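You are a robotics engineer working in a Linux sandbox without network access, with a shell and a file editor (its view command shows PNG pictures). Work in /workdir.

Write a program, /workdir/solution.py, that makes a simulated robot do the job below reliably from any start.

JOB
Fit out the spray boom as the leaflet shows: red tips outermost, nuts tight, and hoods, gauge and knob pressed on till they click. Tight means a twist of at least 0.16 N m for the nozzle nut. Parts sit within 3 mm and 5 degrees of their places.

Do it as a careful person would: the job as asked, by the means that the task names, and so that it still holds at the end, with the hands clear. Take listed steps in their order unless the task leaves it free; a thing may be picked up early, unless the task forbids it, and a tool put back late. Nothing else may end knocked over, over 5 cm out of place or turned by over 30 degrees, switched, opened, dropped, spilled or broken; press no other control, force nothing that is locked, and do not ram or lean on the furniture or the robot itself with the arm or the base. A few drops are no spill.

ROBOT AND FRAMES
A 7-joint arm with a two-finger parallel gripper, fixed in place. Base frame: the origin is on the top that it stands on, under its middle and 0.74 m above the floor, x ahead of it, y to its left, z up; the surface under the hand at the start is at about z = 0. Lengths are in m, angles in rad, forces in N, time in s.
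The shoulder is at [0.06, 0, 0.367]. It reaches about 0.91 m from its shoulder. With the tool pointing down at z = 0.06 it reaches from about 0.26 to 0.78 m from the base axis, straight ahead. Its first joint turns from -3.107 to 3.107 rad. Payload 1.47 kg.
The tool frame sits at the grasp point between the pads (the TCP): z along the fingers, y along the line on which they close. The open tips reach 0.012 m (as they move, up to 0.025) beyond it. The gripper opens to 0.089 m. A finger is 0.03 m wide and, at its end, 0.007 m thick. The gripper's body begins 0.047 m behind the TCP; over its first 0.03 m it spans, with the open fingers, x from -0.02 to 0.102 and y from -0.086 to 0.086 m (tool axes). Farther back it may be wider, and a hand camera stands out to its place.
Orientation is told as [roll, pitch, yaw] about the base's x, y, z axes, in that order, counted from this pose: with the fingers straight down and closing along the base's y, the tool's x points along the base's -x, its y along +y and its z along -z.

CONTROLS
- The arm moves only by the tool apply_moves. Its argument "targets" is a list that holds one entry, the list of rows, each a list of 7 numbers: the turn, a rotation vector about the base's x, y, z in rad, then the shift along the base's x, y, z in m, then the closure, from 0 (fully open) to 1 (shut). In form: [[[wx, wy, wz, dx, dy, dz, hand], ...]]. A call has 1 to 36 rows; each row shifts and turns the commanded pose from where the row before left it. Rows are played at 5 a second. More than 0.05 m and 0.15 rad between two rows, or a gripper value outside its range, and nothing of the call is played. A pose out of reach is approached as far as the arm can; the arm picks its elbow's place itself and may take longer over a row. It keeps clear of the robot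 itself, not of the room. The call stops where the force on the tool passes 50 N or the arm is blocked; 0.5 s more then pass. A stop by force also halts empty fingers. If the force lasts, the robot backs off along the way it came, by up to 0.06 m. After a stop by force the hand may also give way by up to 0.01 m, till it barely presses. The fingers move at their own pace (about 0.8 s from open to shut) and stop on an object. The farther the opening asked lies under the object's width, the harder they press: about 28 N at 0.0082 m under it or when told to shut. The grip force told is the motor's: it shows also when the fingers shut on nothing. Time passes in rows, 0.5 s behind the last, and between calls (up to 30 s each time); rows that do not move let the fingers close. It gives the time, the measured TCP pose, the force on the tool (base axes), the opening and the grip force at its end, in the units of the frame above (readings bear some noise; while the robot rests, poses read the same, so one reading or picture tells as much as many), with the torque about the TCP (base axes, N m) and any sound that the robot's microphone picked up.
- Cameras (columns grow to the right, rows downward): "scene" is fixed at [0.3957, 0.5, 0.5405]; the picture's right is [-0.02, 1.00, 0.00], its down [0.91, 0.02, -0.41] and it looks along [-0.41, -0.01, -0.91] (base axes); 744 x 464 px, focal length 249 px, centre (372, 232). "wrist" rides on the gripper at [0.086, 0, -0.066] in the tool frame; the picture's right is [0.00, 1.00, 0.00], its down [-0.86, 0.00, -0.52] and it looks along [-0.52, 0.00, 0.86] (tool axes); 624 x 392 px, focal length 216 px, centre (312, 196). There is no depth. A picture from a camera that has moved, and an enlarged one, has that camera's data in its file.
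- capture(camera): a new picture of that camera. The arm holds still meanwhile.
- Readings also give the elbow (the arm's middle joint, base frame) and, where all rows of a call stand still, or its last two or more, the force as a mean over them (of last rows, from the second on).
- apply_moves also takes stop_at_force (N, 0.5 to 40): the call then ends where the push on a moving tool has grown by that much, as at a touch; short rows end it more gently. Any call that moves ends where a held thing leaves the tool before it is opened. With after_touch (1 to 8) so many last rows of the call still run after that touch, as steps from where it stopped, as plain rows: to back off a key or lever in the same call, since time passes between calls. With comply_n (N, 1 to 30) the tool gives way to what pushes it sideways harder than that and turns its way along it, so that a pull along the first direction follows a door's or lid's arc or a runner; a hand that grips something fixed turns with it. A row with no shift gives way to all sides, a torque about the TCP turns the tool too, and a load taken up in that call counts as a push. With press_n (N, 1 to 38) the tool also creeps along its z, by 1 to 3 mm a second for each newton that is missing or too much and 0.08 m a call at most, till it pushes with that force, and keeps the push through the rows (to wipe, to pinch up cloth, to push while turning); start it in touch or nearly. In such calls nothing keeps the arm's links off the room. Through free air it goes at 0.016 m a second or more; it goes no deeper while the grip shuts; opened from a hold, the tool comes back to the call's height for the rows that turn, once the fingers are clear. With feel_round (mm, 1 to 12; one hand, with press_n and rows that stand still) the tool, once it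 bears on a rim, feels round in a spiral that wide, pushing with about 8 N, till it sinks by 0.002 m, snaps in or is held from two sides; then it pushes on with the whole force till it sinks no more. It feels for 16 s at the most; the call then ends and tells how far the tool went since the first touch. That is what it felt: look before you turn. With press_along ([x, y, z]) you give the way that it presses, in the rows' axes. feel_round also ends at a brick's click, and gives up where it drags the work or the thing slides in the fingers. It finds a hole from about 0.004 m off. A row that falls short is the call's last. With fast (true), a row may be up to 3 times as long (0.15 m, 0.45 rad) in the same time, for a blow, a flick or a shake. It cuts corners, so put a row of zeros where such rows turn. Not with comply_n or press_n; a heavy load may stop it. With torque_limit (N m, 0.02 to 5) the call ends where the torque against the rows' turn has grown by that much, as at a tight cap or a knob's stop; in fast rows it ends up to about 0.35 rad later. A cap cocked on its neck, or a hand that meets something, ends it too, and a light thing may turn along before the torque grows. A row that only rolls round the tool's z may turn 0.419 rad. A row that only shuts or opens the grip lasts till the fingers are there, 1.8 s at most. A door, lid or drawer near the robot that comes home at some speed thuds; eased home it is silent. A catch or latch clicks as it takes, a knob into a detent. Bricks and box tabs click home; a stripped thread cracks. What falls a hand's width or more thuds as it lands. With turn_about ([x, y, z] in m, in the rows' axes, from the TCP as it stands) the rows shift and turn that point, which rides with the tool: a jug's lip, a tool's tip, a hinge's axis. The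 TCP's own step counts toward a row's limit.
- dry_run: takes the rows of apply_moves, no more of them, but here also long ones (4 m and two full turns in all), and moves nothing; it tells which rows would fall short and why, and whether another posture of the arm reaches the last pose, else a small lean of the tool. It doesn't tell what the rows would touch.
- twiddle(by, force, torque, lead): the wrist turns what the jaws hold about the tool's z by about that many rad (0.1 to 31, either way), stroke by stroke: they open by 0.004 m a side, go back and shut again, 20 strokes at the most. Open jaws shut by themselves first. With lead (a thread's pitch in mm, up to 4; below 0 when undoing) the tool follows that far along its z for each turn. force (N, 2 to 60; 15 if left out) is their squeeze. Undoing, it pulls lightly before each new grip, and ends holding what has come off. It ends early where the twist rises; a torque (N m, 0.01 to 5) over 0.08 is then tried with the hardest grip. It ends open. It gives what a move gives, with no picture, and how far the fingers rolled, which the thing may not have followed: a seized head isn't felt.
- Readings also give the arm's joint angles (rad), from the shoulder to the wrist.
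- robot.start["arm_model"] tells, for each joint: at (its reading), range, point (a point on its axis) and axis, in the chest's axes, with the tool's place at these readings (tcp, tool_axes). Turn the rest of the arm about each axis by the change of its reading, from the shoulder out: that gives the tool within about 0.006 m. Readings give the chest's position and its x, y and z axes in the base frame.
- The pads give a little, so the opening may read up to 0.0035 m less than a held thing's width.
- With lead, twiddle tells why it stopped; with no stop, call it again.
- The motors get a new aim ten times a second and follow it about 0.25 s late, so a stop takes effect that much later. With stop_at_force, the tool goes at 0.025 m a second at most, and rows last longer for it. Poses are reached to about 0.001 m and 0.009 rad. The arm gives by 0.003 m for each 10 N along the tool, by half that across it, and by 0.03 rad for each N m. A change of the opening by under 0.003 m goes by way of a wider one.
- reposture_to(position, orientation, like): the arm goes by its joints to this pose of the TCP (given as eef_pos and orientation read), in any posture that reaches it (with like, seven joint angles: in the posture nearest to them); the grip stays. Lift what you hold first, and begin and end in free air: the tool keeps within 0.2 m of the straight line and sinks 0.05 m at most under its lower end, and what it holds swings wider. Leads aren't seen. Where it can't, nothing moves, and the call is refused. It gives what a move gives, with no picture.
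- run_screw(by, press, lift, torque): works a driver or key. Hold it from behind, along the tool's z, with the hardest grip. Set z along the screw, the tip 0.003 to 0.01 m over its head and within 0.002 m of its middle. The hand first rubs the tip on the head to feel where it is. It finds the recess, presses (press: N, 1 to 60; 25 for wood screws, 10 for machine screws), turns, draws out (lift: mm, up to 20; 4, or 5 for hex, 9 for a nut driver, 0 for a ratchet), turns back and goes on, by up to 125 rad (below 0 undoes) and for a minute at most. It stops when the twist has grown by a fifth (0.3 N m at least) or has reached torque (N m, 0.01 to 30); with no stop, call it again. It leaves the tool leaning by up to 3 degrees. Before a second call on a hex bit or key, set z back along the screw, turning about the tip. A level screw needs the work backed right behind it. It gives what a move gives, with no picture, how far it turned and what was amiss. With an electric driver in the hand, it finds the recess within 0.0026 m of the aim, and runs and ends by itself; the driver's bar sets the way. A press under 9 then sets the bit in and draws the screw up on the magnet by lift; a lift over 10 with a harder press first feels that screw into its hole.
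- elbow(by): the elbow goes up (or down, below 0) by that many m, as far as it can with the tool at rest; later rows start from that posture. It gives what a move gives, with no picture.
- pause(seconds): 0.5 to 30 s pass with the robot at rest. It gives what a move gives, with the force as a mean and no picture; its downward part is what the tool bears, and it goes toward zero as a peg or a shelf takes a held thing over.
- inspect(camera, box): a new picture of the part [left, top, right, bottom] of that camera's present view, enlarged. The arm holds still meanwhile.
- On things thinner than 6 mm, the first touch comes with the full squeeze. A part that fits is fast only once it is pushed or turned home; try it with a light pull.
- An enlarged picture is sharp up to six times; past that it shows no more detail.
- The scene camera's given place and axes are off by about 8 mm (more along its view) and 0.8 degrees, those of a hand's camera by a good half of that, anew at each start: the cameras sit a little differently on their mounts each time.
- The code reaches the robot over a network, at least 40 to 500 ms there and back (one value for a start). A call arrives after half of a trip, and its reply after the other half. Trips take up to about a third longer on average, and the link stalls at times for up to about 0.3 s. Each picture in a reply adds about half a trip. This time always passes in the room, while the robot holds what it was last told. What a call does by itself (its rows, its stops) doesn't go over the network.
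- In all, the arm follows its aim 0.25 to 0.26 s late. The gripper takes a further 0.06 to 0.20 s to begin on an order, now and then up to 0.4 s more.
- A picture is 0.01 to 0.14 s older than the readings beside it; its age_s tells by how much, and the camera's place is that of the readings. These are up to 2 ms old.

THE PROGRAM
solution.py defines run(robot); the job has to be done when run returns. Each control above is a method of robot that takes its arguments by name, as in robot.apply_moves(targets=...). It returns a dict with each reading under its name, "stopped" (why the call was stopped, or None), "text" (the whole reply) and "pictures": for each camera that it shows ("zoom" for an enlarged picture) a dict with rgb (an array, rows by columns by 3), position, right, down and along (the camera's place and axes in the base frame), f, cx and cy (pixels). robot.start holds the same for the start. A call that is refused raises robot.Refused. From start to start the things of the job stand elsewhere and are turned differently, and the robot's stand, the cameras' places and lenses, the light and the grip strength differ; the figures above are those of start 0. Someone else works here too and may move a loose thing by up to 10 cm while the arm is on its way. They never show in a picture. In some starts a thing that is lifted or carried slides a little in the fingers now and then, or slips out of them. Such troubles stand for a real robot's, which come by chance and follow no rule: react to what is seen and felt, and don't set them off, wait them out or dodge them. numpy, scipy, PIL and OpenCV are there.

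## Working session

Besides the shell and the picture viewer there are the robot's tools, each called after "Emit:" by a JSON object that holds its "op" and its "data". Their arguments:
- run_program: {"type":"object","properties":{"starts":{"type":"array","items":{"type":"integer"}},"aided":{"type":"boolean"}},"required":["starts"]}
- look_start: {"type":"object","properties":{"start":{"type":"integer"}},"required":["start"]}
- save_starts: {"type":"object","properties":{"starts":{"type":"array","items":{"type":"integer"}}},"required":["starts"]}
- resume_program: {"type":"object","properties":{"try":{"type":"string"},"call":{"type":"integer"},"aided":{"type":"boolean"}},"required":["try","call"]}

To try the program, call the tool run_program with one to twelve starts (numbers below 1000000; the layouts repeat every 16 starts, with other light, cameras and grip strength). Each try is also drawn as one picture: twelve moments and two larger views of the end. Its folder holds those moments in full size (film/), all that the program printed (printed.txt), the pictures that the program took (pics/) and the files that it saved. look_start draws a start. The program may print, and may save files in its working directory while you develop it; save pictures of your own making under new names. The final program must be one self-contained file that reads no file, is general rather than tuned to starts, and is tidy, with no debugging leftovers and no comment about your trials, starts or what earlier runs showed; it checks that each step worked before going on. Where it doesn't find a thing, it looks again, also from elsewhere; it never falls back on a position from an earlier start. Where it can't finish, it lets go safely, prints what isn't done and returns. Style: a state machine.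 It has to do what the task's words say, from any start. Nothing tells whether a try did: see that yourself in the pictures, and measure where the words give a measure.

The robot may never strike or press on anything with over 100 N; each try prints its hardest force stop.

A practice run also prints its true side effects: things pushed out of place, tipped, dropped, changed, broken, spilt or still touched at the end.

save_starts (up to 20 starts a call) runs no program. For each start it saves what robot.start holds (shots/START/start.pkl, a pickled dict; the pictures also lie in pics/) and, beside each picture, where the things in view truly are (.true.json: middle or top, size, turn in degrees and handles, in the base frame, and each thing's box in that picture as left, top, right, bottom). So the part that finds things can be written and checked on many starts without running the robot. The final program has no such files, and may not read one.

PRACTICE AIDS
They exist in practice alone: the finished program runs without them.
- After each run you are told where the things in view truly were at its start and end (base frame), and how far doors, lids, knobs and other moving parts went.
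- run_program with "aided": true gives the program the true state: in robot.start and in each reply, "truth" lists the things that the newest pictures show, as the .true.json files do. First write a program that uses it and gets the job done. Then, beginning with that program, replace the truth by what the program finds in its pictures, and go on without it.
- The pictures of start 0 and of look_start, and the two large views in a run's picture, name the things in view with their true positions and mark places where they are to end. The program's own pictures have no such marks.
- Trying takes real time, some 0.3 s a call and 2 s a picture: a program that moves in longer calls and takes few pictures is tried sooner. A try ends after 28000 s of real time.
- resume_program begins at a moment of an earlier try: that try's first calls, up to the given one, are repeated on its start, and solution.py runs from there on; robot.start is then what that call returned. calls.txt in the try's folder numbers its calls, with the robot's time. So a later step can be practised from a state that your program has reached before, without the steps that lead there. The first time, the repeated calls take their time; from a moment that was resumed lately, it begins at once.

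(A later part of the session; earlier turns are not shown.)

```bash
cd /workdir && ls && wc -l src/*.py && cp -r src src_v3
```

```text
__pycache__
dev
pics
runs
shots
solution.py
src
src_v1
src_v2
start0
v
  107 src/a_head.py
  232 src/b_world.py
  208 src/c_arm.py
  165 src/d_eye.py
  104 src/e_find.py
  113 src/f_fit.py
  135 src/g_move.py
  169 src/h_scout.py
  238 src/i_plan.py
  394 src/j_job.py
 1865 total
```

```bash
cd /workdir && cat src/a_head.py src/b_world.py src/c_arm.py
```

```text
"""Fit out the spray boom: strainers, tips, nuts, hoods, gauge and knob, in the leaflet's order.

The hand camera is calibrated on the holes of the parts rack, the bench is surveyed, and each part
then runs through a state machine: choose, examine, pick, carry, fit, check.
"""
from dataclasses import dataclass, field, replace
from functools import cache, partial
from heapq import heappop, heappush
from itertools import compress, islice, product

import cv2
import numpy as np
from scipy.optimize import least_squares
from scipy.spatial.transform import Rotation as Rot

MM = 0.001
UP = np.array([0.0, 0.0, 1.0])
TOOL_DOWN = np.diag([-1.0, 1.0, -1.0])


# ---------------------------------------------------------------- geometry

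def unit(v):
    return v / np.linalg.norm(v, axis=-1, keepdims=True)


def wrap(angle):
    return (angle + np.pi) % (2 * np.pi) - np.pi


def level(bearing):
    return np.array([np.cos(bearing), np.sin(bearing), 0.0])


def turn(axis, angle):
    return Rot.from_rotvec(np.asarray(axis, float) * angle).as_matrix()


def angle_between(a, b):
    return np.arccos(np.clip(a @ b, -1, 1))


def across(axis):
    """Two unit vectors square to the axis and to each other; the first is level."""
    first = np.cross(UP, axis)
    first = unit(first) if np.linalg.norm(first) > 1e-6 else np.array([1.0, 0.0, 0.0])
    return first, np.cross(axis, first)


def tool_axes(orientation):
    return Rot.from_euler("xyz", orientation).as_matrix() @ TOOL_DOWN


@dataclass
class Pose:
    """A frame: its origin and its axes as columns."""
    p: np.ndarray
    R: np.ndarray

    @staticmethod
    def on_table(x, y, yaw):
        return Pose(np.array([x, y, 0.0]), turn(UP, yaw))

    @property
    def yaw(self):
        return np.arctan2(self.R[1, 0], self.R[0, 0])

    def out(self, points):
        return np.asarray(points) @ self.R.T + self.p

    def into(self, points):
        return (np.asarray(points) - self.p) @ self.R

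    def shifted(self, by):
        return Pose(self.p + by, self.R)


def boxes(*rows):
    """Boxes from rows of x0, x1, y0, y1, z0, z1 in mm, as an array [box, low or high, axis]."""
    return np.sort(np.array(rows, float).reshape(-1, 3, 2), axis=2).transpose(0, 2, 1) * MM


def box_corners(box):
    return np.array([[x, y, z] for x in box[:, 0] for y in box[:, 1] for z in box[:, 2]])


def box_distance(points, solid):
    """Signed distance of each point from the nearest of the boxes."""
    gap = np.maximum(solid[:, 0] - points[:, None], points[:, None] - solid[:, 1])
    return (np.linalg.norm(np.maximum(gap, 0), axis=2) + np.minimum(gap.max(2), 0)).min(1)


def boxes_hide(eye, points, solid, margin):
    """For each point, whether its line to the eye passes through one of the boxes."""
    slowness = 1 / (points - eye + 1e-12)
    hidden = np.zeros(len(points), bool)
    for low, high in solid:
        first, second = (low - margin - eye) * slowness, (high + margin - eye) * slowness
        hidden |= np.minimum(first, second).max(1).clip(min=0) < np.maximum(first, second).min(1).clip(max=1)
    return hidden


def box_skin(box, pitch):
    """Points on the faces of a box."""
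    ticks = [np.linspace(a, b, int(np.ceil((b - a) / pitch)) + 1) for a, b in box.T]
    grid = np.stack(np.meshgrid(*ticks), -1).reshape(-1, 3)
    return grid[(np.isclose(grid, box[0]) | np.isclose(grid, box[1])).any(1)]


# ---------------------------------------------------------------- the things of the job

class Shape:
    """A round thing, given in mm. Heights run along its axis from its foot.

    sections: cone sections, each as foot height, foot radius, top height, top radius
    rims: circles that show as edges, each as height, radius
    roughness: how far its true edges may lie from these
    """

    def __init__(self, sections, rims, roughness=0.3):
        self.sections, self.rims, self.roughness = np.array(sections) * MM, np.array(rims) * MM, roughness * MM
        self.rings = self.sections.reshape(-1, 2)
        self.height, self.radius = self.rings.max(0)
        self.span = np.hypot(self.height / 2, self.radius)

    def resting_height(self, tilt):
        """Height of its middle over a flat surface that it touches."""
        along, radius = self.rings.T
        return np.max(radius * abs(np.sin(tilt)) - (along - self.height / 2) * np.cos(tilt))


class Kind(Shape):
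    """A kind of part, fitted by "push", "screw" or "snap".

    bands: where it can be gripped, each as two heights and the diameter; only the first serves for fitting
    rim, home: its foot's height over the table when it catches on its seat's rim, and when it is fitted
    tilts: the tilts in degrees at which it may be found besides upright; the first is lying on its side
    touch: the push in N that it may need to find its way over the rim
    """

    def __init__(self, name, colour, count, fitting, bands, rim, home, tilts, touch=2.5, **shape):
        super().__init__(**shape)
        self.name, self.colour, self.count, self.fitting, self.tilts = name, colour, count, fitting, np.radians(tilts)
        self.bands, self.rim, self.home, self.touch = np.array(bands) * MM, rim * MM, home * MM, touch


TIP = dict(bands=[(7.7, 16.8, 12)], rim=72, home=66.7, tilts=(104, 25, 49, 76, 150, 180),
           sections=[(0, 3.1, 5.7, 3.1), (5.7, 8, 7.7, 8), (7.7, 6, 16.8, 6), (16.8, 6, 20, 4.15)],
           rims=[(0, 3.1), (5.7, 8), (7.7, 8), (20, 4.15), (20, 1.8)])
RED_TIP = Kind("red tip", "red", 2, "push", **TIP)
BLUE_TIP = Kind("blue tip", "blue", 2, "push", **TIP)
STRAINER = Kind("strainer", "white", 4, "push", bands=[(20.2, 25, 16), (1, 18, 11.2)], rim=67, home=47,
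                tilts=(82, 20, 40, 60, 110, 180),
                sections=[(0, 4.9, 0.5, 5.6), (0.5, 5.6, 20.4, 5.6), (20.4, 8, 24.3, 7.95), (24.3, 7.95, 25, 7)],
                rims=[(0.5, 5.6), (20.4, 8), (24.3, 7.95), (24.2, 3.7)])
NUT = Kind("nut", "yellow", 4, "screw", bands=[(2, 20, 28)], rim=67, home=57.5,
           tilts=(90, 28, 60, 120, 152, 180), roughness=0.45,
           sections=[(0, 13.1, 0.5, 13.8), (0.5, 13.8, 19.8, 13.8), (19.8, 13.8, 21, 12)],
           rims=[(0, 10.4), (0.5, 13.8), (19.8, 13.8), (20.3, 6.25)])
HOOD = Kind("hood", "green", 4, "snap", bands=[(40, 49.7, 56), (0, 12, 38)], rim=51, home=43,
            tilts=(77, 18, 40, 60, 100, 165, 180), roughness=0.45,
            sections=[(0, 18.8, 12, 19), (12, 19, 40, 27.9), (40, 27.9, 49.7, 27.9)],
            rims=[(0, 15.8), (0, 18.8), (49.7, 27.9), (49.7, 25.6)])
GAUGE = Kind("gauge", "white", 1, "snap", bands=[(20, 35, 41.6)], rim=56.5, home=46,
             tilts=(90, 25, 50, 70, 115, 160, 180), touch=4, roughness=0.45,
             sections=[(0, 4.6, 10, 4.6), (10, 7.5, 18.9, 7.5), (18.9, 20.6, 36, 21)],
             rims=[(0, 4.6), (18.9, 20.6), (35.7, 21), (36.1, 18.7), (36.1, 1.3)])
KNOB = Kind("knob", "red", 1, "snap", bands=[(12, 20, 36.5), (0, 12, 17)], rim=64.5, home=55,
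            tilts=(52, 25, 90, 155, 180), touch=7, roughness=0.7,
            sections=[(0, 8.5, 12, 8.5), (12, 18.2, 20, 18.2)],
            rims=[(0, 4.6), (0, 8.5), (12, 18.2), (20, 18.2), (20.6, 3.9)])
KINDS = (STRAINER, RED_TIP, BLUE_TIP, NUT, HOOD, GAUGE, KNOB)

# The posts that take the parts; their feet are at the same height.
POST_FOOT = 0.041
SPIGOT = Shape([(0, 15.55, 10, 15.55), (10, 9.9, 24, 9.9), (24, 9.9, 26, 9)], [(26, 9), (26, 6.8), (8, 15.6)])
SOCKET = Shape([(0, 9.4, 15.4, 9.4)], [(15.2, 9.4), (14.9, 4.9)])
SPINDLE = Shape([(0, 9, 13.7, 9), (13.7, 4, 23, 3.8)], [(22.5, 3.85), (13.7, 4), (13.7, 9)])

# The boom's frame: origin on the table under the tee, x along the branch, y along the pipe.
NOZZLES = (-210, -70, 70, 210)
SEATS = {**{f"nozzle {n + 1}": (SPIGOT, 0, y) for n, y in enumerate(NOZZLES)},
         "tee": (SOCKET, 0, 0), "tap": (SPINDLE, 80, 0)}
RACK_HOLES = np.array([[-115, 52 * n, 12.7] for n in range(-4, 5)]) * MM
RACK_BORES = np.array([7.8] * 4 + [10.3] + [12.3] * 4) * MM
PLANKS = boxes((-133, -97, -235, 235, 0, 12), (-36, 36, -260, 260, 0, 12), (36, 160, -30, 30, 0, 12),
               *[(36, 80, 225 * s, 260 * s, 0, 12) for s in (-1, 1)])
STOPS = boxes((-31, -17, -14, 14, 12, 30), (145, 160, -20, 20, 12, 34),
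              *[(-28, 70, 240 * s, 255 * s, 12, 45) for s in (-1, 1)],
              *[(17 * r, 31 * r, 192 * s, 228 * s, 12, 30) for r in (-1, 1) for s in (-1, 1)])
PIPE = boxes((-10, 10, -240, 240, 12, 37), *[(-18, 18, y - 18, y + 18, 12, 41) for y in NOZZLES])
BRASS = boxes((-15, 15, -15, 15, 12, 44), (15, 145, -8, 8, 12, 36), (62, 98, -14, 14, 12, 42))
WOOD, METAL = np.concatenate([PLANKS, STOPS]), np.concatenate([PIPE, BRASS])
TABLE = boxes((-435, 440, -690, 690, -100, 100))
BACK_WALL = boxes((450, 600, -900, 900, 0, 1200))
LEAFLET_ZONE = boxes((160, 400, -400, 400, 0, 140), (230, 400, -400, 400, 0, 270))

# The leaflet's frame: origin at the middle of its lower edge, x backward, y along that edge.
LEAFLET_LEAN = np.radians(25)
LEAFLET_SHEET = boxes((0, 60, -214, 214, 0, 294))
LEAFLET_PROP = boxes((60, 190, -214, 214, 0, 130), (120, 190, -214, 214, 0, 250))

# The robot's own stand, in the base frame: plate, pedestal, mast and the arm's foot.
STAND = boxes((-150, 137, -128, 217, 69, 101),
              *[(-x, x, -y, y, 0, 70) for x, y in ((107, 40), (98, 72), (72, 98), (40, 107))],
              (-145, -70, 130, 205, 100, 1200), (-5, 125, -65, 65, 100, 115), (8, 112, -52, 52, 100, 300))


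@dataclass(eq=False)
class Part:
    kind: Shape
    middle: np.ndarray
    axis: np.ndarray = field(default_factory=UP.copy)
    seat: str = None        # where it has been fitted
    measured: bool = False  # whether its pose comes from close pictures
    failures: int = 0

    def become(self, other, measured=True):
        self.kind, self.middle, self.axis, self.measured = other.kind, other.middle, other.axis, measured

    def out_of(self, frame):
        return Part(self.kind, frame.out(self.middle), frame.R @ self.axis)

    @property
    def tilt(self):
        return angle_between(self.axis, UP)

    @property
    def top(self):
        return self.at(self.kind.height)[2]

    def shifted(self, by):
        return Part(self.kind, self.middle + by, self.axis)

    def at(self, height):
        return self.middle + (height - self.kind.height / 2) * self.axis

    def distance(self, points):
        return round_distance(points, self.at(0), self.axis, self.kind.sections)

    def skin(self):
        return ring_points(self.at(0), self.axis, self.kind.rings).reshape(-1, 3)


def ring_points(foot, axis, rings, count=16):
    """Points on circles round an axis, as [circle, point, xyz]."""
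    angles = np.linspace(0, 2 * np.pi, count, endpoint=False)[:, None]
    first, second = across(axis)
    circle = np.cos(angles) * first + np.sin(angles) * second
    return foot + rings[:, :1, None] * axis + rings[:, 1:, None] * circle


def round_distance(points, foot, axis, sections):
    """Signed distance of each point from a stack of cone sections."""
    height = ((points - foot) @ axis)[:, None]
    out = np.linalg.norm(points - foot - height * axis, axis=1, keepdims=True)
    z0, r0, z1, r1 = sections.T
    radial = out - (r0 + (r1 - r0) * np.clip((height - z0) / (z1 - z0), 0, 1))
    axial = np.maximum(z0 - height, height - z1)
    return (np.hypot(np.maximum(radial, 0), np.maximum(axial, 0)) + np.minimum(np.maximum(radial, axial), 0)).min(1)


class Bench:
    """What is known to stand on the table."""

    def __init__(self):
        self.boom = None
        self.leaflet = None
        self.parts = []

    def place_boom(self, frame):
        self.boom = frame
        self.parts = self.loose() + [Part(post, frame.out([x * MM, y * MM, POST_FOOT + post.height / 2]), seat=name)
                                     for name, (post, x, y) in SEATS.items()]

    def stack(self, seat):
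        """A seat's post and the parts on it, in the order of their fitting."""
        return [p for p in self.parts if p.seat == seat]

    def seat(self, name, height=0.0):
        return np.array([*self.stack(name)[0].middle[:2], height])

    def shift_seat(self, name, by):
        for part in self.stack(name):
            part.middle = part.middle + by * [1, 1, 0]

    def loose(self, kind=None):
        return [p for p in self.parts if p.seat is None and kind in (None, p.kind)]

    def sheet(self):
        return Pose(self.leaflet.p, self.leaflet.R @ turn([0, 1, 0], LEAFLET_LEAN))

    def blocks(self, wood=True):
        """The angular things, as pairs of a frame and boxes in it."""
        blocks = [(Pose(np.zeros(3), np.eye(3)), STAND)]
        if self.boom:
            blocks.append((self.boom, np.concatenate([METAL, BACK_WALL] + [WOOD] * wood)))
            blocks += ([(self.sheet(), LEAFLET_SHEET), (self.leaflet, LEAFLET_PROP)] if self.leaflet
                       else [(self.boom, LEAFLET_ZONE)])
        return blocks

    def distance(self, points, without=(), horizon=0.06):
        """Distance of each point from the nearest thing on the table, up to the horizon."""
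        nearest = np.full(len(points), horizon)
        for frame, solid in self.blocks():
            inside = frame.into(points)
            near = solid[((solid[:, 0] < inside.max(0) + horizon) & (solid[:, 1] > inside.min(0) - horizon)).all(1)]
            if len(near):
                nearest = np.minimum(nearest, box_distance(inside, near))
        low, high = points.min(0), points.max(0)
        for part in self.parts:
            if part not in without and np.maximum(low - part.middle, part.middle - high).max() < horizon + part.kind.span:
                nearest = np.minimum(nearest, part.distance(points))
        return nearest

    def hides(self, eye, points, without=(), margin=0.0, wood=True):
        """For each point, whether something stands between it and the eye."""
        hidden = np.zeros(len(points), bool)
        for frame, solid in self.blocks(wood):
            hidden |= boxes_hide(frame.into(eye), frame.into(points), solid, margin)
        rays, lengths = unit(points - eye), np.linalg.norm(points - eye, axis=1)
        for part in self.parts:
            abreast = rays @ (part.middle - eye)
            near = ~hidden & (np.sum((part.middle - eye) ** 2) - abreast ** 2 < (part.kind.span + margin) ** 2)
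            if near.any() and part not in without:
                reach = np.minimum(abreast[near] + np.linspace(-1, 1, 13)[:, None] * part.kind.span, lengths[near])
                sight = eye + rays[near] * reach[..., None]
                hidden[near] = part.distance(sight.reshape(-1, 3)).reshape(reach.shape).min(0) < margin
        return hidden

    def on_table(self, points):
        return box_distance(self.boom.into(points), TABLE) < 0

    def floors(self, part):
        """The heights at which a loose part may be borne where it is."""
        heights = np.arange(0.006, 0.046, 0.006)
        column = self.boom.into(part.middle * [1, 1, 0] + np.outer(heights - MM, UP))
        widened = np.concatenate([WOOD, METAL]) + np.outer([-1, 1], [1, 1, 0]) * part.kind.span
        return [0.0, *heights[box_distance(column, widened) < 0]]


# ---------------------------------------------------------------- hand and arm

OPEN_GAP = 0.0888
ROW_DIGITS = 4      # the robot rounds each row to so many decimals
FLIPPED = 2.3       # the fifth joint's angle when the wrist is flipped over
PAD_HALF_WIDTH = 0.015
HAND_BODY = boxes((-22, 22, -52, 52, -78, -47), (-28, 28, -52, 52, -90, -78), (-38, 38, -55, 52, -180, -90),
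                  (-58, -30, -20, 20, -118, -77), (72, 109, -19, 19, -93, -56), (38, 80, -8, 8, -125, -85))


class Unable(Exception):
    """A step cannot be done the way it was tried."""


def finger_reach(gap):
    """How far the finger ends stand beyond the TCP; they swing on 55 mm links."""
    return np.sqrt(0.055 ** 2 - (gap / 2 - 0.009) ** 2) - 0.030


def finger_boxes(gap):
    """Both fingers in the tool frame: two ends, two middles, then the knuckles."""
    y, z = gap / 2 / MM, finger_reach(gap) / MM
    outline = [(15.5, 0, 7, 0, 15), (16, 0, 13, 15, 37), (19, 2, 23, 37, 72), (13, 23, 37, 50, 72), (7, 20, 47, 60, 90)]
    return boxes(*[(-x, x, side * (y + y0), side * (y + y1), z - z0, z - z1)
                   for x, y0, y1, z0, z1 in outline for side in (-1, 1)])


class Kinematics:
    """Forward and inverse kinematics from the model that the robot reports."""

    def __init__(self, start):
        model = start["arm_model"]
        chest = np.array(start["chest position"])
        self.at = np.array(model["at"])
        self.low, self.high = np.array(model["range"]).T
        self.points = np.array(model["point"]) + chest
        self.axes = unit(np.array(model["axis"]))
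        self.tcp = np.array(model["tcp"]) + chest
        self.tool = tool_axes(start["orientation"])

    def forward(self, q):
        """Tool positions, tool axes, joint points and joint axes for rows of joint angles."""
        turned, shift = np.tile(np.eye(3), (len(q), 1, 1)), np.zeros((len(q), 3))
        points, axes = [], []
        for j in range(7):
            points.append(turned @ self.points[j] + shift)
            axes.append(turned @ self.axes[j])
            turned = turned @ Rot.from_rotvec(np.outer(q[:, j] - self.at[j], self.axes[j])).as_matrix()
            shift = points[-1] - turned @ self.points[j]
        return turned @ self.tcp + shift, turned @ self.tool, np.stack(points, 1), np.stack(axes, 1)

    def solve(self, poses, seeds):
        """Joint angles for tool poses, near the seeds, and which of the poses they reach."""
        p, R = np.array([pose.p for pose in poses]), np.array([pose.R for pose in poses])
        q = seeds + np.zeros((len(poses), 7))
        flipped = abs(q[:, 4:5]) > 2
        for step in range(24):
            tcp, tool, points, axes = self.forward(q)
            miss = np.hstack([p - tcp, 0.3 * Rot.from_matrix(R @ tool.transpose(0, 2, 1)).as_rotvec()])
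            Jt = np.concatenate([np.cross(axes, tcp[:, None] - points), 0.3 * axes], 2)
            J = Jt.transpose(0, 2, 1)
            easing = (step < 16) * np.where(flipped, (np.sign(q) * FLIPPED - q) * [0, 0, 0, 0, 1.5, 0, 0],
                                            -q * [0, 0, 0.5, 0, 0.1, 0, 0])
            rest = miss[..., None] - J @ easing[..., None]
            change = easing + (Jt @ np.linalg.solve(J @ Jt + 1e-4 * np.eye(6), rest))[..., 0]
            q += change / np.maximum(1, abs(change).max(1, keepdims=True) / 0.4)
        return q, np.linalg.norm(miss, axis=1) < 0.001

    def within_limits(self, q):
        margin = np.array([0.4, 0.1, 0.1, 0.06, 0.1, 0.1, 0.15])
        stretched, elbow_at_mast = q[:, 3] < 0.62, (q[:, 0] < -0.9) & (q[:, 1] < -0.57)
        return ((q > self.low + margin) & (q < self.high - margin)).all(1) & ~stretched & ~elbow_at_mast

    def postures(self, poses):
        """Pairs of a pose and elbow-up joint angles for it. Near the base the wrist may also be flipped over."""
        seeded = []
        for pose in poses:
            wrist = pose.p - 0.247 * pose.R[:, 2] - self.points[0]
            bearing, out = np.arctan2(wrist[1], wrist[0]), np.hypot(*wrist[:2])
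            yaw = np.arctan2(pose.R[1, 0] + pose.R[0, 1], pose.R[0, 0] - pose.R[1, 1])
            shoulder, elbow = (np.interp(out, [0.15, 0.35, 0.75], angles) for angles in ([0, 0.1, 1.2], [2.9, 2.6, 1]))
            seeded.append((pose, [bearing, shoulder, 0, elbow, 0, np.pi - shoulder - elbow, bearing - yaw]))
            for side in (-1, 1) if out < 0.28 else ():
                seeded.append((pose, [bearing - 1.4 * side, 0.5, 1.7 * side, 2.7, FLIPPED * side, -0.6,
                                      bearing - yaw + FLIPPED * side]))
        if not seeded:
            return []
        poses, seeds = zip(*seeded)
        q, reached = self.solve(poses, np.array(seeds))
        q[:, 6] = wrap(q[:, 6])
        return list(compress(zip(poses, q), reached & self.within_limits(q)))

    def onward(self, poses, joints):
        """Joint angles for poses that are come to from the given joint angles, and which of them can be used."""
        q, reached = self.solve(poses, joints)
        return q, reached & self.within_limits(q)

    def links(self, q):
        """Points along the middle of the hand, of wrist and forearm, and of shoulder and upper arm."""
        tcp, tool, points, axes = (value[0] for value in self.forward(q[None]))
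        hand = Pose(tcp, tool).out([(0, 0, -0.02), (0, 0, -0.08), (0, 0, -0.14), (0.065, 0, -0.08)])
        forearm = np.vstack([tcp - np.outer([0.2, 0.25], tool[:, 2]),
                             points[4] - np.outer([0, 0.06, 0.12, 0.2, 0.3], axes[4])])
        upper_arm = np.vstack([points[1] - np.outer([0.06], UP), np.linspace(points[1], points[3], 6)])
        return hand, forearm, upper_arm


class Arm:
    """The robot's controls, with the commanded pose, the grip and the sounds kept track of."""

    def __init__(self, robot):
        self.robot = robot
        self.holding = None     # width of the thing in the fingers
        self.sounds = ""
        self.note(robot.start)
        self.aim = self.pose
        self.asked_gap = self.gap

    def note(self, reply):
        self.reply = reply
        self.pose = Pose(np.array(reply["eef_pos"], float), tool_axes(reply["orientation"]))
        self.joints = np.array(reply["joint angles"], float)
        self.gap = reply["finger_gap"]
        self.sounds += str(reply.get("heard", ""))

    def check_hold(self):
        if self.holding and self.gap < max(self.holding - 0.0045, self.asked_gap + 0.001):
            self.holding = None
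            self.aim = self.pose
            raise Unable("the part has slipped out of the fingers")

    def play(self, rows, **options):
        closure = float(np.clip(1 - self.asked_gap / OPEN_GAP, 0, 1))
        self.note(self.robot.apply_moves(targets=[[[*map(float, row), closure] for row in rows]], **options))

    def line(self, goal, step=0.015, touch=None):
        """Move straight to a pose. With touch (N), stop at such a push and tell whether there was one."""
        start, shift = self.aim, (goal.p - self.aim.p).round(ROW_DIGITS)
        spin = Rot.from_matrix(goal.R @ start.R.T).as_rotvec().round(ROW_DIGITS)
        count = int(np.clip(np.ceil(max(np.linalg.norm(shift) / step, np.linalg.norm(spin) / 0.1)), 1, 34))
        rows = list(np.diff(np.linspace(0, np.r_[spin, shift], count + 1).round(ROW_DIGITS), axis=0))
        if touch:
            self.play(rows, stop_at_force=touch)
        else:
            self.play(rows + [np.zeros(6)] * int(np.linalg.norm(shift) > 0.004))
        stopped = bool(self.reply["stopped"])
        share = (self.pose.p - start.p) @ shift / (shift @ shift + 1e-12) if stopped else 1
        self.aim = Pose(start.p + share * shift, Rot.from_rotvec(share * spin).as_matrix() @ start.R)
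        self.check_hold()
        if stopped and "left the tool" in self.reply["stopped"] and not self.holding:
            self.aim = self.pose
            return self.line(goal, step, touch)
        if (stopped and not touch) or np.linalg.norm(self.pose.p - self.aim.p) > 0.012:
            self.aim = self.pose
            raise Unable(f"the arm did not get there ({self.reply['stopped']})")
        return stopped

    def settle(self, goal, within, tries=6):
        """Ask for a pose again till it is met closely: each order is followed with a small error of its own."""
        for _ in range(tries):
            miss = goal.p - self.pose.p
            if np.linalg.norm(miss) < within:
                return
            self.line(goal.shifted(0.5 * (miss + self.aim.p - goal.p)))

    def grip(self, gap):
        self.asked_gap = float(np.clip(gap, 0, OPEN_GAP))
        self.play([np.zeros(6)] * 2)

    def let_go(self, gap):
        self.holding = None
        self.grip(gap)

    def swing(self, goal, joints):
        """Go to a pose by the joints; tells whether the robot took the order."""
        orientation = Rot.from_matrix(goal.R @ TOOL_DOWN).as_euler("xyz")
        try:
            self.note(self.robot.reposture_to(position=goal.p.tolist(), orientation=orientation.tolist(),
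                                              like=joints.tolist()))
        except self.robot.Refused as DEBUG_why:
            DEBUG("refused", self.joints, joints, DEBUG_why)
            return False
        DEBUG_SWING(joints, self.joints)
        arrived = not self.reply["stopped"] and np.linalg.norm(self.pose.p - goal.p) < 0.008
        self.aim = goal if arrived else self.pose
        self.check_hold()
        if not arrived:
            raise Unable(f"the arm was stopped on its way ({self.reply['stopped']})")
        return True

    def can_follow(self, *goals):
        """Whether straight moves through these poses are in reach from here."""
        rows, last = [], self.aim
        for goal in goals:
            rows.append([*Rot.from_matrix(goal.R @ last.R.T).as_rotvec().tolist(), *(goal.p - last.p).tolist(),
                         float(1 - self.asked_gap / OPEN_GAP)])
            last = goal
        return "would fall short" not in self.robot.dry_run(targets=[rows])["text"]

    def screw(self, angle, torque, pitch):
        """Turn what is between the fingers; tells whether the torque was reached."""
        self.holding = None
        self.note(self.robot.twiddle(by=angle, torque=torque, lead=pitch))
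        self.aim, self.asked_gap = self.pose, self.gap
        DEBUG("screw", self.reply["fingers rolled"], self.pose.p)
        return "torque asked" in (self.reply["stopped"] or "")
```

```bash
cd /workdir && cat src/i_plan.py src/g_move.py
```

```text
# ---------------------------------------------------------------- planning grips

HOVER = 0.05
SLANTS = np.radians(np.arange(-174, 181, 6))
ASKEW = np.radians(12)      # a part that is only pushed in finds its seat at this tilt
LEAN_COST = 1.2


@dataclass
class Hold:
    """A way to have a part between the fingers."""
    part: Part          # in the tool frame
    width: float
    cost: float = 0.0
    askew: float = 0.0  # the tilt at which the part is to go into its seat
    slack: float = 0.0  # by how much the part may be narrower, as it turns between the closing fingers

    def squared(self):
        """The hold to go by at the goal."""
        kind, axis = self.part.kind, turn([0, 1, 0], self.askew) @ self.part.axis
        middle = self.part.at(0) + (kind.height / 2 - kind.radius * abs(self.askew)) * axis
        return Hold(Part(kind, middle, axis), self.width)


@dataclass
class Stance:
    """Where the hand takes or leaves a part, and how far it is open there."""
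    pose: Pose
    opening: float
    way: list           # the shifts by which the hand leaves
    joints: np.ndarray  # at the end of that way
    cost: float


@dataclass
class Plan:
    part: Part
    goal: Part
    hold: Hold
    pick: Stance


def slanted(slant):
    """A held part's axis in the tool frame."""
    return np.array([np.sin(slant), 0, -np.cos(slant)])


@cache
def holds(kind, band, slant):
    """The sound holds on one of a kind's bands with its axis at this slant to the fingers, the best first."""
    if band is None:
        return rough_holds(kind, slant)
    low, high, width = kind.bands[band]
    axis, end = slanted(slant), finger_reach(width)
    contact = np.linspace(low, high, 19)[:, None] * axis
    rings = np.vstack([np.linspace(*section.reshape(2, 2), 8) for section in kind.sections])
    flanges = ring_points(np.zeros(3), axis, rings, 90).reshape(-1, 3)
    flanges = flanges[flanges[:, 1] > width / 2 + 0.4 * MM]

    def inset(points):
        return np.minimum(PAD_HALF_WIDTH - abs(points[:, 0]), end - points[:, 2])

    found = []
    for aside in (0, 6, -6, 11, -11, 14, -14):
        sound = []
        for depth in np.arange(-4, 14, 0.5):
            foot = np.array([aside * MM, 0, end - depth * MM]) - contact.mean(0)
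            gripped = np.clip(inset(foot + contact) / (0.1 * width), 0, 1).mean() * (high - low)
            if gripped > MM + 0.08 * width and (inset(foot + flanges) < -1.2 * MM).all():
                cost = 2 * max(0, 1 - gripped / min(high - low, 0.012)) + 0.04 * abs(aside) + 0.01 * depth
                sound.append(Hold(Part(kind, foot + kind.height / 2 * axis, axis), width, cost))
        if sound:
            best = np.argmin([hold.cost for hold in sound])
            found += [sound[n] for n in sorted({0, best // 2, best})]
    return sorted(found, key=lambda hold: hold.cost)


def rough_holds(kind, slant):
    """Holds round a part's middle, whichever way it lies. They only serve to get it out of a tight spot."""
    width = max(kind.height, 2 * kind.radius) + 0.2 * kind.span
    return [Hold(Part(kind, np.array([aside * MM, 0, finger_reach(width) - depth * kind.radius]), slanted(slant)),
                 width, 1 + 0.08 * abs(aside) - depth, slack=0.45 * width)
            for aside in (0, 6, -6, 11, -11) for depth in (0.6, 0.35)]


@cache
def hand_skins(gap):
    """Points on the hand, from the finger ends back, each lot with the room that it needs and the room that is ample."""
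    fingers = finger_boxes(gap)
    return [(np.vstack([box_skin(box, pitch * MM) for box in solid]), least * MM, ample * MM)
            for solid, pitch, least, ample in ((fingers[:2], 4, 1.4, 6), (fingers[2:], 8, 1, 10), (HAND_BODY, 12, 2.5, 16))]


def tools_round(part, held):
    """All the tool's axes, at small steps, that bring a held part's axis onto a given part's."""
    spins = Rot.from_rotvec(np.outer(np.radians(np.arange(0, 360, 4.5)), UP)).as_matrix()
    return np.stack([*across(part.axis), part.axis], 1) @ spins @ np.stack([*across(held.axis), held.axis])


class Planner:
    """Chooses how to hold a part, so that it can be both taken where it is and left where it is to go."""

    def __init__(self, pilot):
        self.pilot, self.bench, self.kinematics = pilot, pilot.bench, pilot.kinematics
        self.failed = []    # tool poses at which something went wrong

    def way_out(self, axes, part):
        """The shifts that leave a part: as steeply up as open fingers can, and from the table then back along the hand."""
        steep = unit(UP - axes[2, 1] * axes[:, 1])
        if part.seat:
            top = max(thing.top for thing in self.bench.stack(part.seat) if thing is not part)
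            return [(top - part.at(0)[2] + 0.022 + 0.7 * part.kind.radius) * steep]
        return [HOVER * steep] if axes[2, 2] < -0.99 else [0.3 * HOVER * steep, -0.7 * HOVER * axes[:, 2]]

    def postures(self, part, held):
        """The tool's axes at which the arm reaches a part, each with the joints there and above and the cost."""
        options = self.kinematics.postures([Pose(part.middle - R @ held.middle, R) for R in tools_round(part, held)
                                            if R[2, 2] < 0.05 and abs(R[2, 1]) < 0.6])
        if not options:
            return []
        poses, low = zip(*options)
        high, usable = self.kinematics.onward([pose.shifted(sum(self.way_out(pose.R, part))) for pose in poses], low)
        usable &= abs(high - low).max(1) < 1
        costs = np.abs(low) @ AWKWARDNESS + [self.pose_cost(pose) for pose in poses]
        return [(poses[n].R, (low[n], high[n]), costs[n]) for n in np.argsort(costs) if usable[n]]

    def pose_cost(self, pose):
        """What speaks against a pose: a leaning hand, fingers at unequal heights, the camera close to the arm's foot."""
        lean = angle_between(pose.R[:, 2], -UP)
        from_foot = np.hypot(*(pose.out(self.pilot.eye.mount.p) - self.kinematics.points[0])[:2])
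        return LEAN_COST * lean + 1 - np.cos(lean) + 2 * abs(pose.R[2, 1]) + 8 * max(0, 0.22 - from_foot)

    def spare_room(self, pose, gap, without):
        """How much room the hand has: 0 where it has the least that it needs, 1 where it has ample."""
        skins = [(pose.out(skin), least, ample) for skin, least, ample in hand_skins(round(gap, 3))]
        spare = min(1, *((skin[:, 2].min() - least) / (0.6 * ample - least) for skin, least, ample in skins))
        for skin, least, ample in skins:
            if spare > 0:
                spare = min(spare, (self.bench.distance(skin, without, 0.02).min() - least) / (ample - least))
        return spare

    def stance(self, part, hold, postures=None):
        """The best stance for having a part, held in this way, at its pose; None if there is none."""
        best = None
        for R, joints, cost in self.postures(part, hold.part) if postures is None else postures:
            if best and cost > best.cost:
                break
            pose = Pose(part.middle - R @ hold.part.middle, R)
            cost += 1.5 * sum(np.linalg.norm(pose.p - other.p) < 0.04 and np.trace(R.T @ other.R) > 2.8
                              for other in self.failed)
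            options = []
            for play, risk in ((0.012, 0), (0.006, 0.5)):
                spare = self.spare_room(pose, hold.width + play, [part])
                if spare > 0:
                    options.append((risk + (1 - spare) + 1.5 * (1 - spare) ** 4, hold.width + play))
                if spare == 1:
                    break
            if not options or min(self.pilot.arm_room(q, [part]) for q in joints) < 0.008:
                continue
            risk, opening = min(options)
            way = self.way_out(R, part)
            above = pose.shifted(sum(way))
            cost += risk + self.bench.hides(above.out(self.pilot.eye.mount.p), part.skin()[::4] + 2 * MM * UP,
                                            [part, *self.bench.stack(part.seat or "")]).mean()
            if ((best is None or cost < best.cost)
                    and all(self.spare_room(pose.shifted(shift), opening, [part]) > 0 for shift in (way[0] / 2, way[0], sum(way)))
                    and self.pilot.can_leave(above, joints[1], opening)):
                best = Stance(pose, opening, way, joints[1], cost)
        return best

    def resting_places(self, part):
        """Poses on open table at which a part can be left: upright, or else lying with its top toward the robot."""
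        bench, foot = self.bench, self.kinematics.points[0] * [1, 1, 0]
        spots = bench.boom.out(table_grid((0, 0), 0.6, 0.03, 0).reshape(-1, 3))
        spots = spots[(box_distance(bench.boom.into(spots), TABLE) < -0.07)
                      & (abs(np.linalg.norm(spots - foot, axis=1) - 0.5) < 0.17)]
        for tilt in dict.fromkeys((0, part.kind.tilts[0], np.pi / 2)):
            options = []
            for swerve in (-1.2, -0.6, 0.6, 1.2) if tilt else (0,):
                ways = unit(foot - spots) @ turn(UP, swerve)
                room = np.min([bench.distance(spots + along * np.sin(tilt) * ways + 0.01 * UP, [part], 0.1)
                               for along in (0, 0.06, 0.12, 0.18)], 0)
                merit = room - 0.03 * np.linalg.norm(spots - part.middle, axis=1)
                options += [(merit[n], spots[n], ways[n]) for n in np.flatnonzero(room > part.kind.span + 0.015)]
            options.sort(key=lambda option: -option[0])
            for _, spot, way in options[:20:5]:
                yield Part(part.kind, spot + part.kind.resting_height(tilt) * UP, np.cos(tilt) * UP + np.sin(tilt) * way)

    def plans(self, part, goals, rough=False):
        """The best plan for each of the goals that a part can be got to."""
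        kind = part.kind
        taken = Part(kind, part.middle) if rough else part

        @cache
        def picks(band, slant):
            options = holds(kind, band, slant)
            postures = options and self.postures(taken, options[0].part)
            return [(hold, cache(partial(self.stance, part, hold, postures))) for hold in options if postures]

        for goal in goals:
            bands = [None] if rough else [0] if goal.seat else range(len(kind.bands))
            askews = [0, ASKEW] if goal.seat and kind.fitting == "push" else [0]
            ways = [(LEAN_COST * (abs(abs(slant) - taken.tilt) + abs(abs(slant) - askew - goal.tilt)), slant, band, askew)
                    for slant, band, askew in product(SLANTS, bands, askews) if abs(slant) >= askew]
            best, least = None, np.inf
            for leaning, slant, band, askew in sorted(ways, key=lambda way: way[0]):
                postures = None
                for hold, pick in picks(band, slant) if leaning + 0.3 < least else ():
                    hold = replace(hold, cost=hold.cost + 6 * askew, askew=np.sign(slant) * askew)
                    if leaning + hold.cost + 0.3 > least or not pick():
                        continue
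                    postures = self.postures(goal, hold.squared().part) if postures is None else postures
                    place = self.stance(goal, hold.squared(), postures)
                    if place and (cost := hold.cost + pick().cost + place.cost) < least:
                        best, least = Plan(part, goal, hold, pick()), cost
            DEBUG("plan", kind.name, least)
            if best:
                yield best

    def possible_without(self, absent, part, goals):
        everything = self.bench.parts
        self.bench.parts = [thing for thing in everything if thing not in absent]
        possible = any(self.plans(part, goals))
        self.bench.parts = everything
        return possible

    def leads_on(self, plan, goals):
        """Whether the part could be taken on from where a plan leaves it to one of the goals."""
        return self.possible_without([plan.part], plan.goal, goals)

    def in_the_way(self, part, goals):
        """The loose part, if any, that has to be moved first: nearer ones are left out till there is a plan."""
        others = sorted(self.bench.loose(), key=lambda other: np.linalg.norm(other.middle - part.middle))[1:5]
        if not others or not self.possible_without(others, part, goals):
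            return []
        return [next(other for n, other in enumerate(others, 1) if self.possible_without(others[:n], part, goals))]


# ---------------------------------------------------------------- planning the arm's way

LINK_RADIUS = 0.05
AWKWARDNESS = np.array([0, 0, 0.6, 0, 0.4, 0, 0.1])     # for each joint, of one rad out of its middle
BODY_SKIN = np.vstack([box_skin(box, 0.035) for box in HAND_BODY])


def hand_points(gap, load=None):
    return np.vstack([BODY_SKIN, *map(box_corners, finger_boxes(gap)), *([load.skin()[::2]] if load else [])])


class Pilot:
    """Takes the hand from place to place, clear of what stands on the bench."""

    def __init__(self, arm, eye, bench, kinematics):
        self.arm, self.eye, self.bench, self.kinematics = arm, eye, bench, kinematics

    def room(self, points, without=()):
        """The least distance of these points from the table and the things on it."""
        return min(self.bench.distance(points, without).min(), points[:, 2].min())

    def arm_room(self, joints, without=()):
        """The least distance of the arm from the bench, and of the hand from the upper arm."""
        hand, forearm, upper_arm = self.kinematics.links(joints)
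        from_itself = np.linalg.norm(np.vstack([hand, forearm[:2]])[:, None] - upper_arm, axis=2).min() - 0.07
        from_bench = self.bench.distance(np.vstack([forearm, upper_arm[3:]]), without, 0.1).min()
        return min(from_bench, forearm[:, 2].min(), from_itself) - LINK_RADIUS

    def way_is_clear(self, start, end, hand):
        """Whether the arm and these points of the hand keep their room between two sets of joint angles."""
        postures = np.linspace(start, end, 3 + int(abs(end - start) @ [14, 14, 8, 10, 5, 5, 2]))
        tcps, tools, _, _ = self.kinematics.forward(postures)

        def room(n):
            return min(self.room(Pose(tcps[n], tools[n]).out(hand)), self.arm_room(postures[n]))

        first, last = room(0), room(-1)
        needed = min(0.022, 0.7 * first, 0.7 * last, first - MM)
        return last > needed and all(room(n) > needed for n in range(1, len(postures) - 1))

    def swing(self, goal, joints, start):
        """Go to a pose by the joints. Where that is refused, a long way is halved and a short one is gone straight."""
        if self.arm.swing(goal, joints):
            return
        if abs(joints - start).max() < 0.4:
            self.arm.line(goal, step=0.03)
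            return
        halfway = (start + joints) / 2
        (tcp,), (tool,), _, _ = self.kinematics.forward(halfway[None])
        self.swing(Pose(tcp, tool), halfway, start)
        self.swing(goal, joints, halfway)

    def above(self, pose, joints):
        """Higher poses, straight above and at an easy distance from the shoulder, each with its joints."""
        foot = self.kinematics.points[0] * [1, 1, 0]
        offset = pose.p * [1, 1, 0] - foot
        upright = Rot.align_vectors([-UP], [pose.R[:, 2]])[0].as_matrix() @ pose.R
        poses = [pose.shifted(shift) for shift in (0.04 * UP, 0.1 * UP, 0.02 * unit(offset) - 0.06 * pose.R[:, 2])]
        for height, nearest, farthest in ((0.18, 0.22, 0.7), (0.25, 0.3, 0.6), (0.32, 0.36, 0.42), (0.45, 0.45, 0.52)):
            place = foot + np.clip(np.linalg.norm(offset), nearest, farthest) * unit(offset) + max(height, pose.p[2]) * UP
            poses.append(Pose(place, pose.R if height < 0.3 else upright))
        postures, usable = self.kinematics.onward(poses, joints)
        return list(compress(zip(poses, postures), usable))

    def route(self, start, end, hand):
        """The shortest clear chain of poses with their joints from one to another, by way of higher ones."""
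        if self.way_is_clear(start[1], end[1], hand):
            return [end]
        stops = [start, end, *self.above(*start), *self.above(*end)]
        postures = np.array([joints for _, joints in stops])
        apart = abs(postures[:, None] - postures).max(2) + 0.3
        frontier, reached = [(apart[0, n] + apart[n, 1], apart[0, n], [0, n]) for n in range(2, len(stops))], {0}
        frontier.sort()
        while frontier:
            _, length, chain = heappop(frontier)
            before, last = chain[-2:]
            if last not in reached and self.way_is_clear(postures[before], postures[last], hand):
                if last == 1:
                    return [stops[n] for n in chain[1:]]
                reached.add(last)
                for n in range(len(stops)):
                    heappush(frontier, (length + apart[last, n] + apart[n, 1] * (n != 1), length + apart[last, n], [*chain, n]))
        return []

    def can_leave(self, pose, joints, gap):
        """Whether there is a clear way from a pose up into free air."""
        return any(self.route((pose, joints), high, hand_points(gap)) for high in self.above(pose, joints)[-2:])

    def route_to(self, goal, joints, load=None):
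        return self.route((self.arm.pose, self.arm.joints), (goal, joints), hand_points(self.arm.gap, load))

    def travel(self, route):
        if not route:
            raise Unable("no clear way for the arm")
        for stop in route:
            self.swing(*stop, self.arm.joints)
        self.arm.line(route[-1][0])

    def point_camera(self, place, target, roll=None):
        """Bring the camera to a place, looking at the target; roll is the last joint's preferred angle."""
        along = unit(target - place)
        axes = np.stack([*across(along), along], 1)
        poses = [self.eye.tool_for(Pose(place, axes @ turn(UP, spin) @ turn([1, 0, 0], nod)))
                 for spin in np.radians(np.arange(0, 360, 20)) for nod in (0, -0.3)]

        def cost(option):
            joints = option[1]
            if roll is None:
                return abs(joints) @ AWKWARDNESS + 0.4 * abs(joints - self.arm.joints).max() + 0.4 * abs(joints[6])
            return abs(joints) @ AWKWARDNESS + 3 * abs(joints[6] - roll)

        hand = hand_points(self.arm.gap)
        usable = ((pose, joints) for pose, joints in sorted(self.kinematics.postures(poses), key=cost)
                  if min(self.room(pose.out(hand)), self.arm_room(joints)) > 0.025)
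        for pose, joints in islice(usable, 2):
            if route := self.route_to(pose, joints):
                self.travel(route)
                return True
        return False

    def watch(self, part, distance, slants, unlike=()):
        """Bring the camera to where it sees a part well, from another side than the given places."""
        skin = part.skin()[::3] + 2 * MM * UP
        camera = self.arm.pose.out(self.eye.mount.p)
        options = []
        for rank, slant in enumerate(slants):
            for bearing in np.radians(np.arange(0, 360, 30 if slant else 360)):
                way = np.cos(slant) * UP + np.sin(slant) * level(bearing)
                place = part.middle + distance * way
                hidden = self.bench.hides(place, skin, [part]).mean()
                if hidden < 0.55 and all(angle_between(way, unit(other - part.middle)) > 0.5 for other in unlike):
                    options.append((rank + 8 * hidden + np.linalg.norm(place - camera), place))
        return any(self.point_camera(place, part.middle) for _, place in sorted(options, key=lambda option: option[0]))
```

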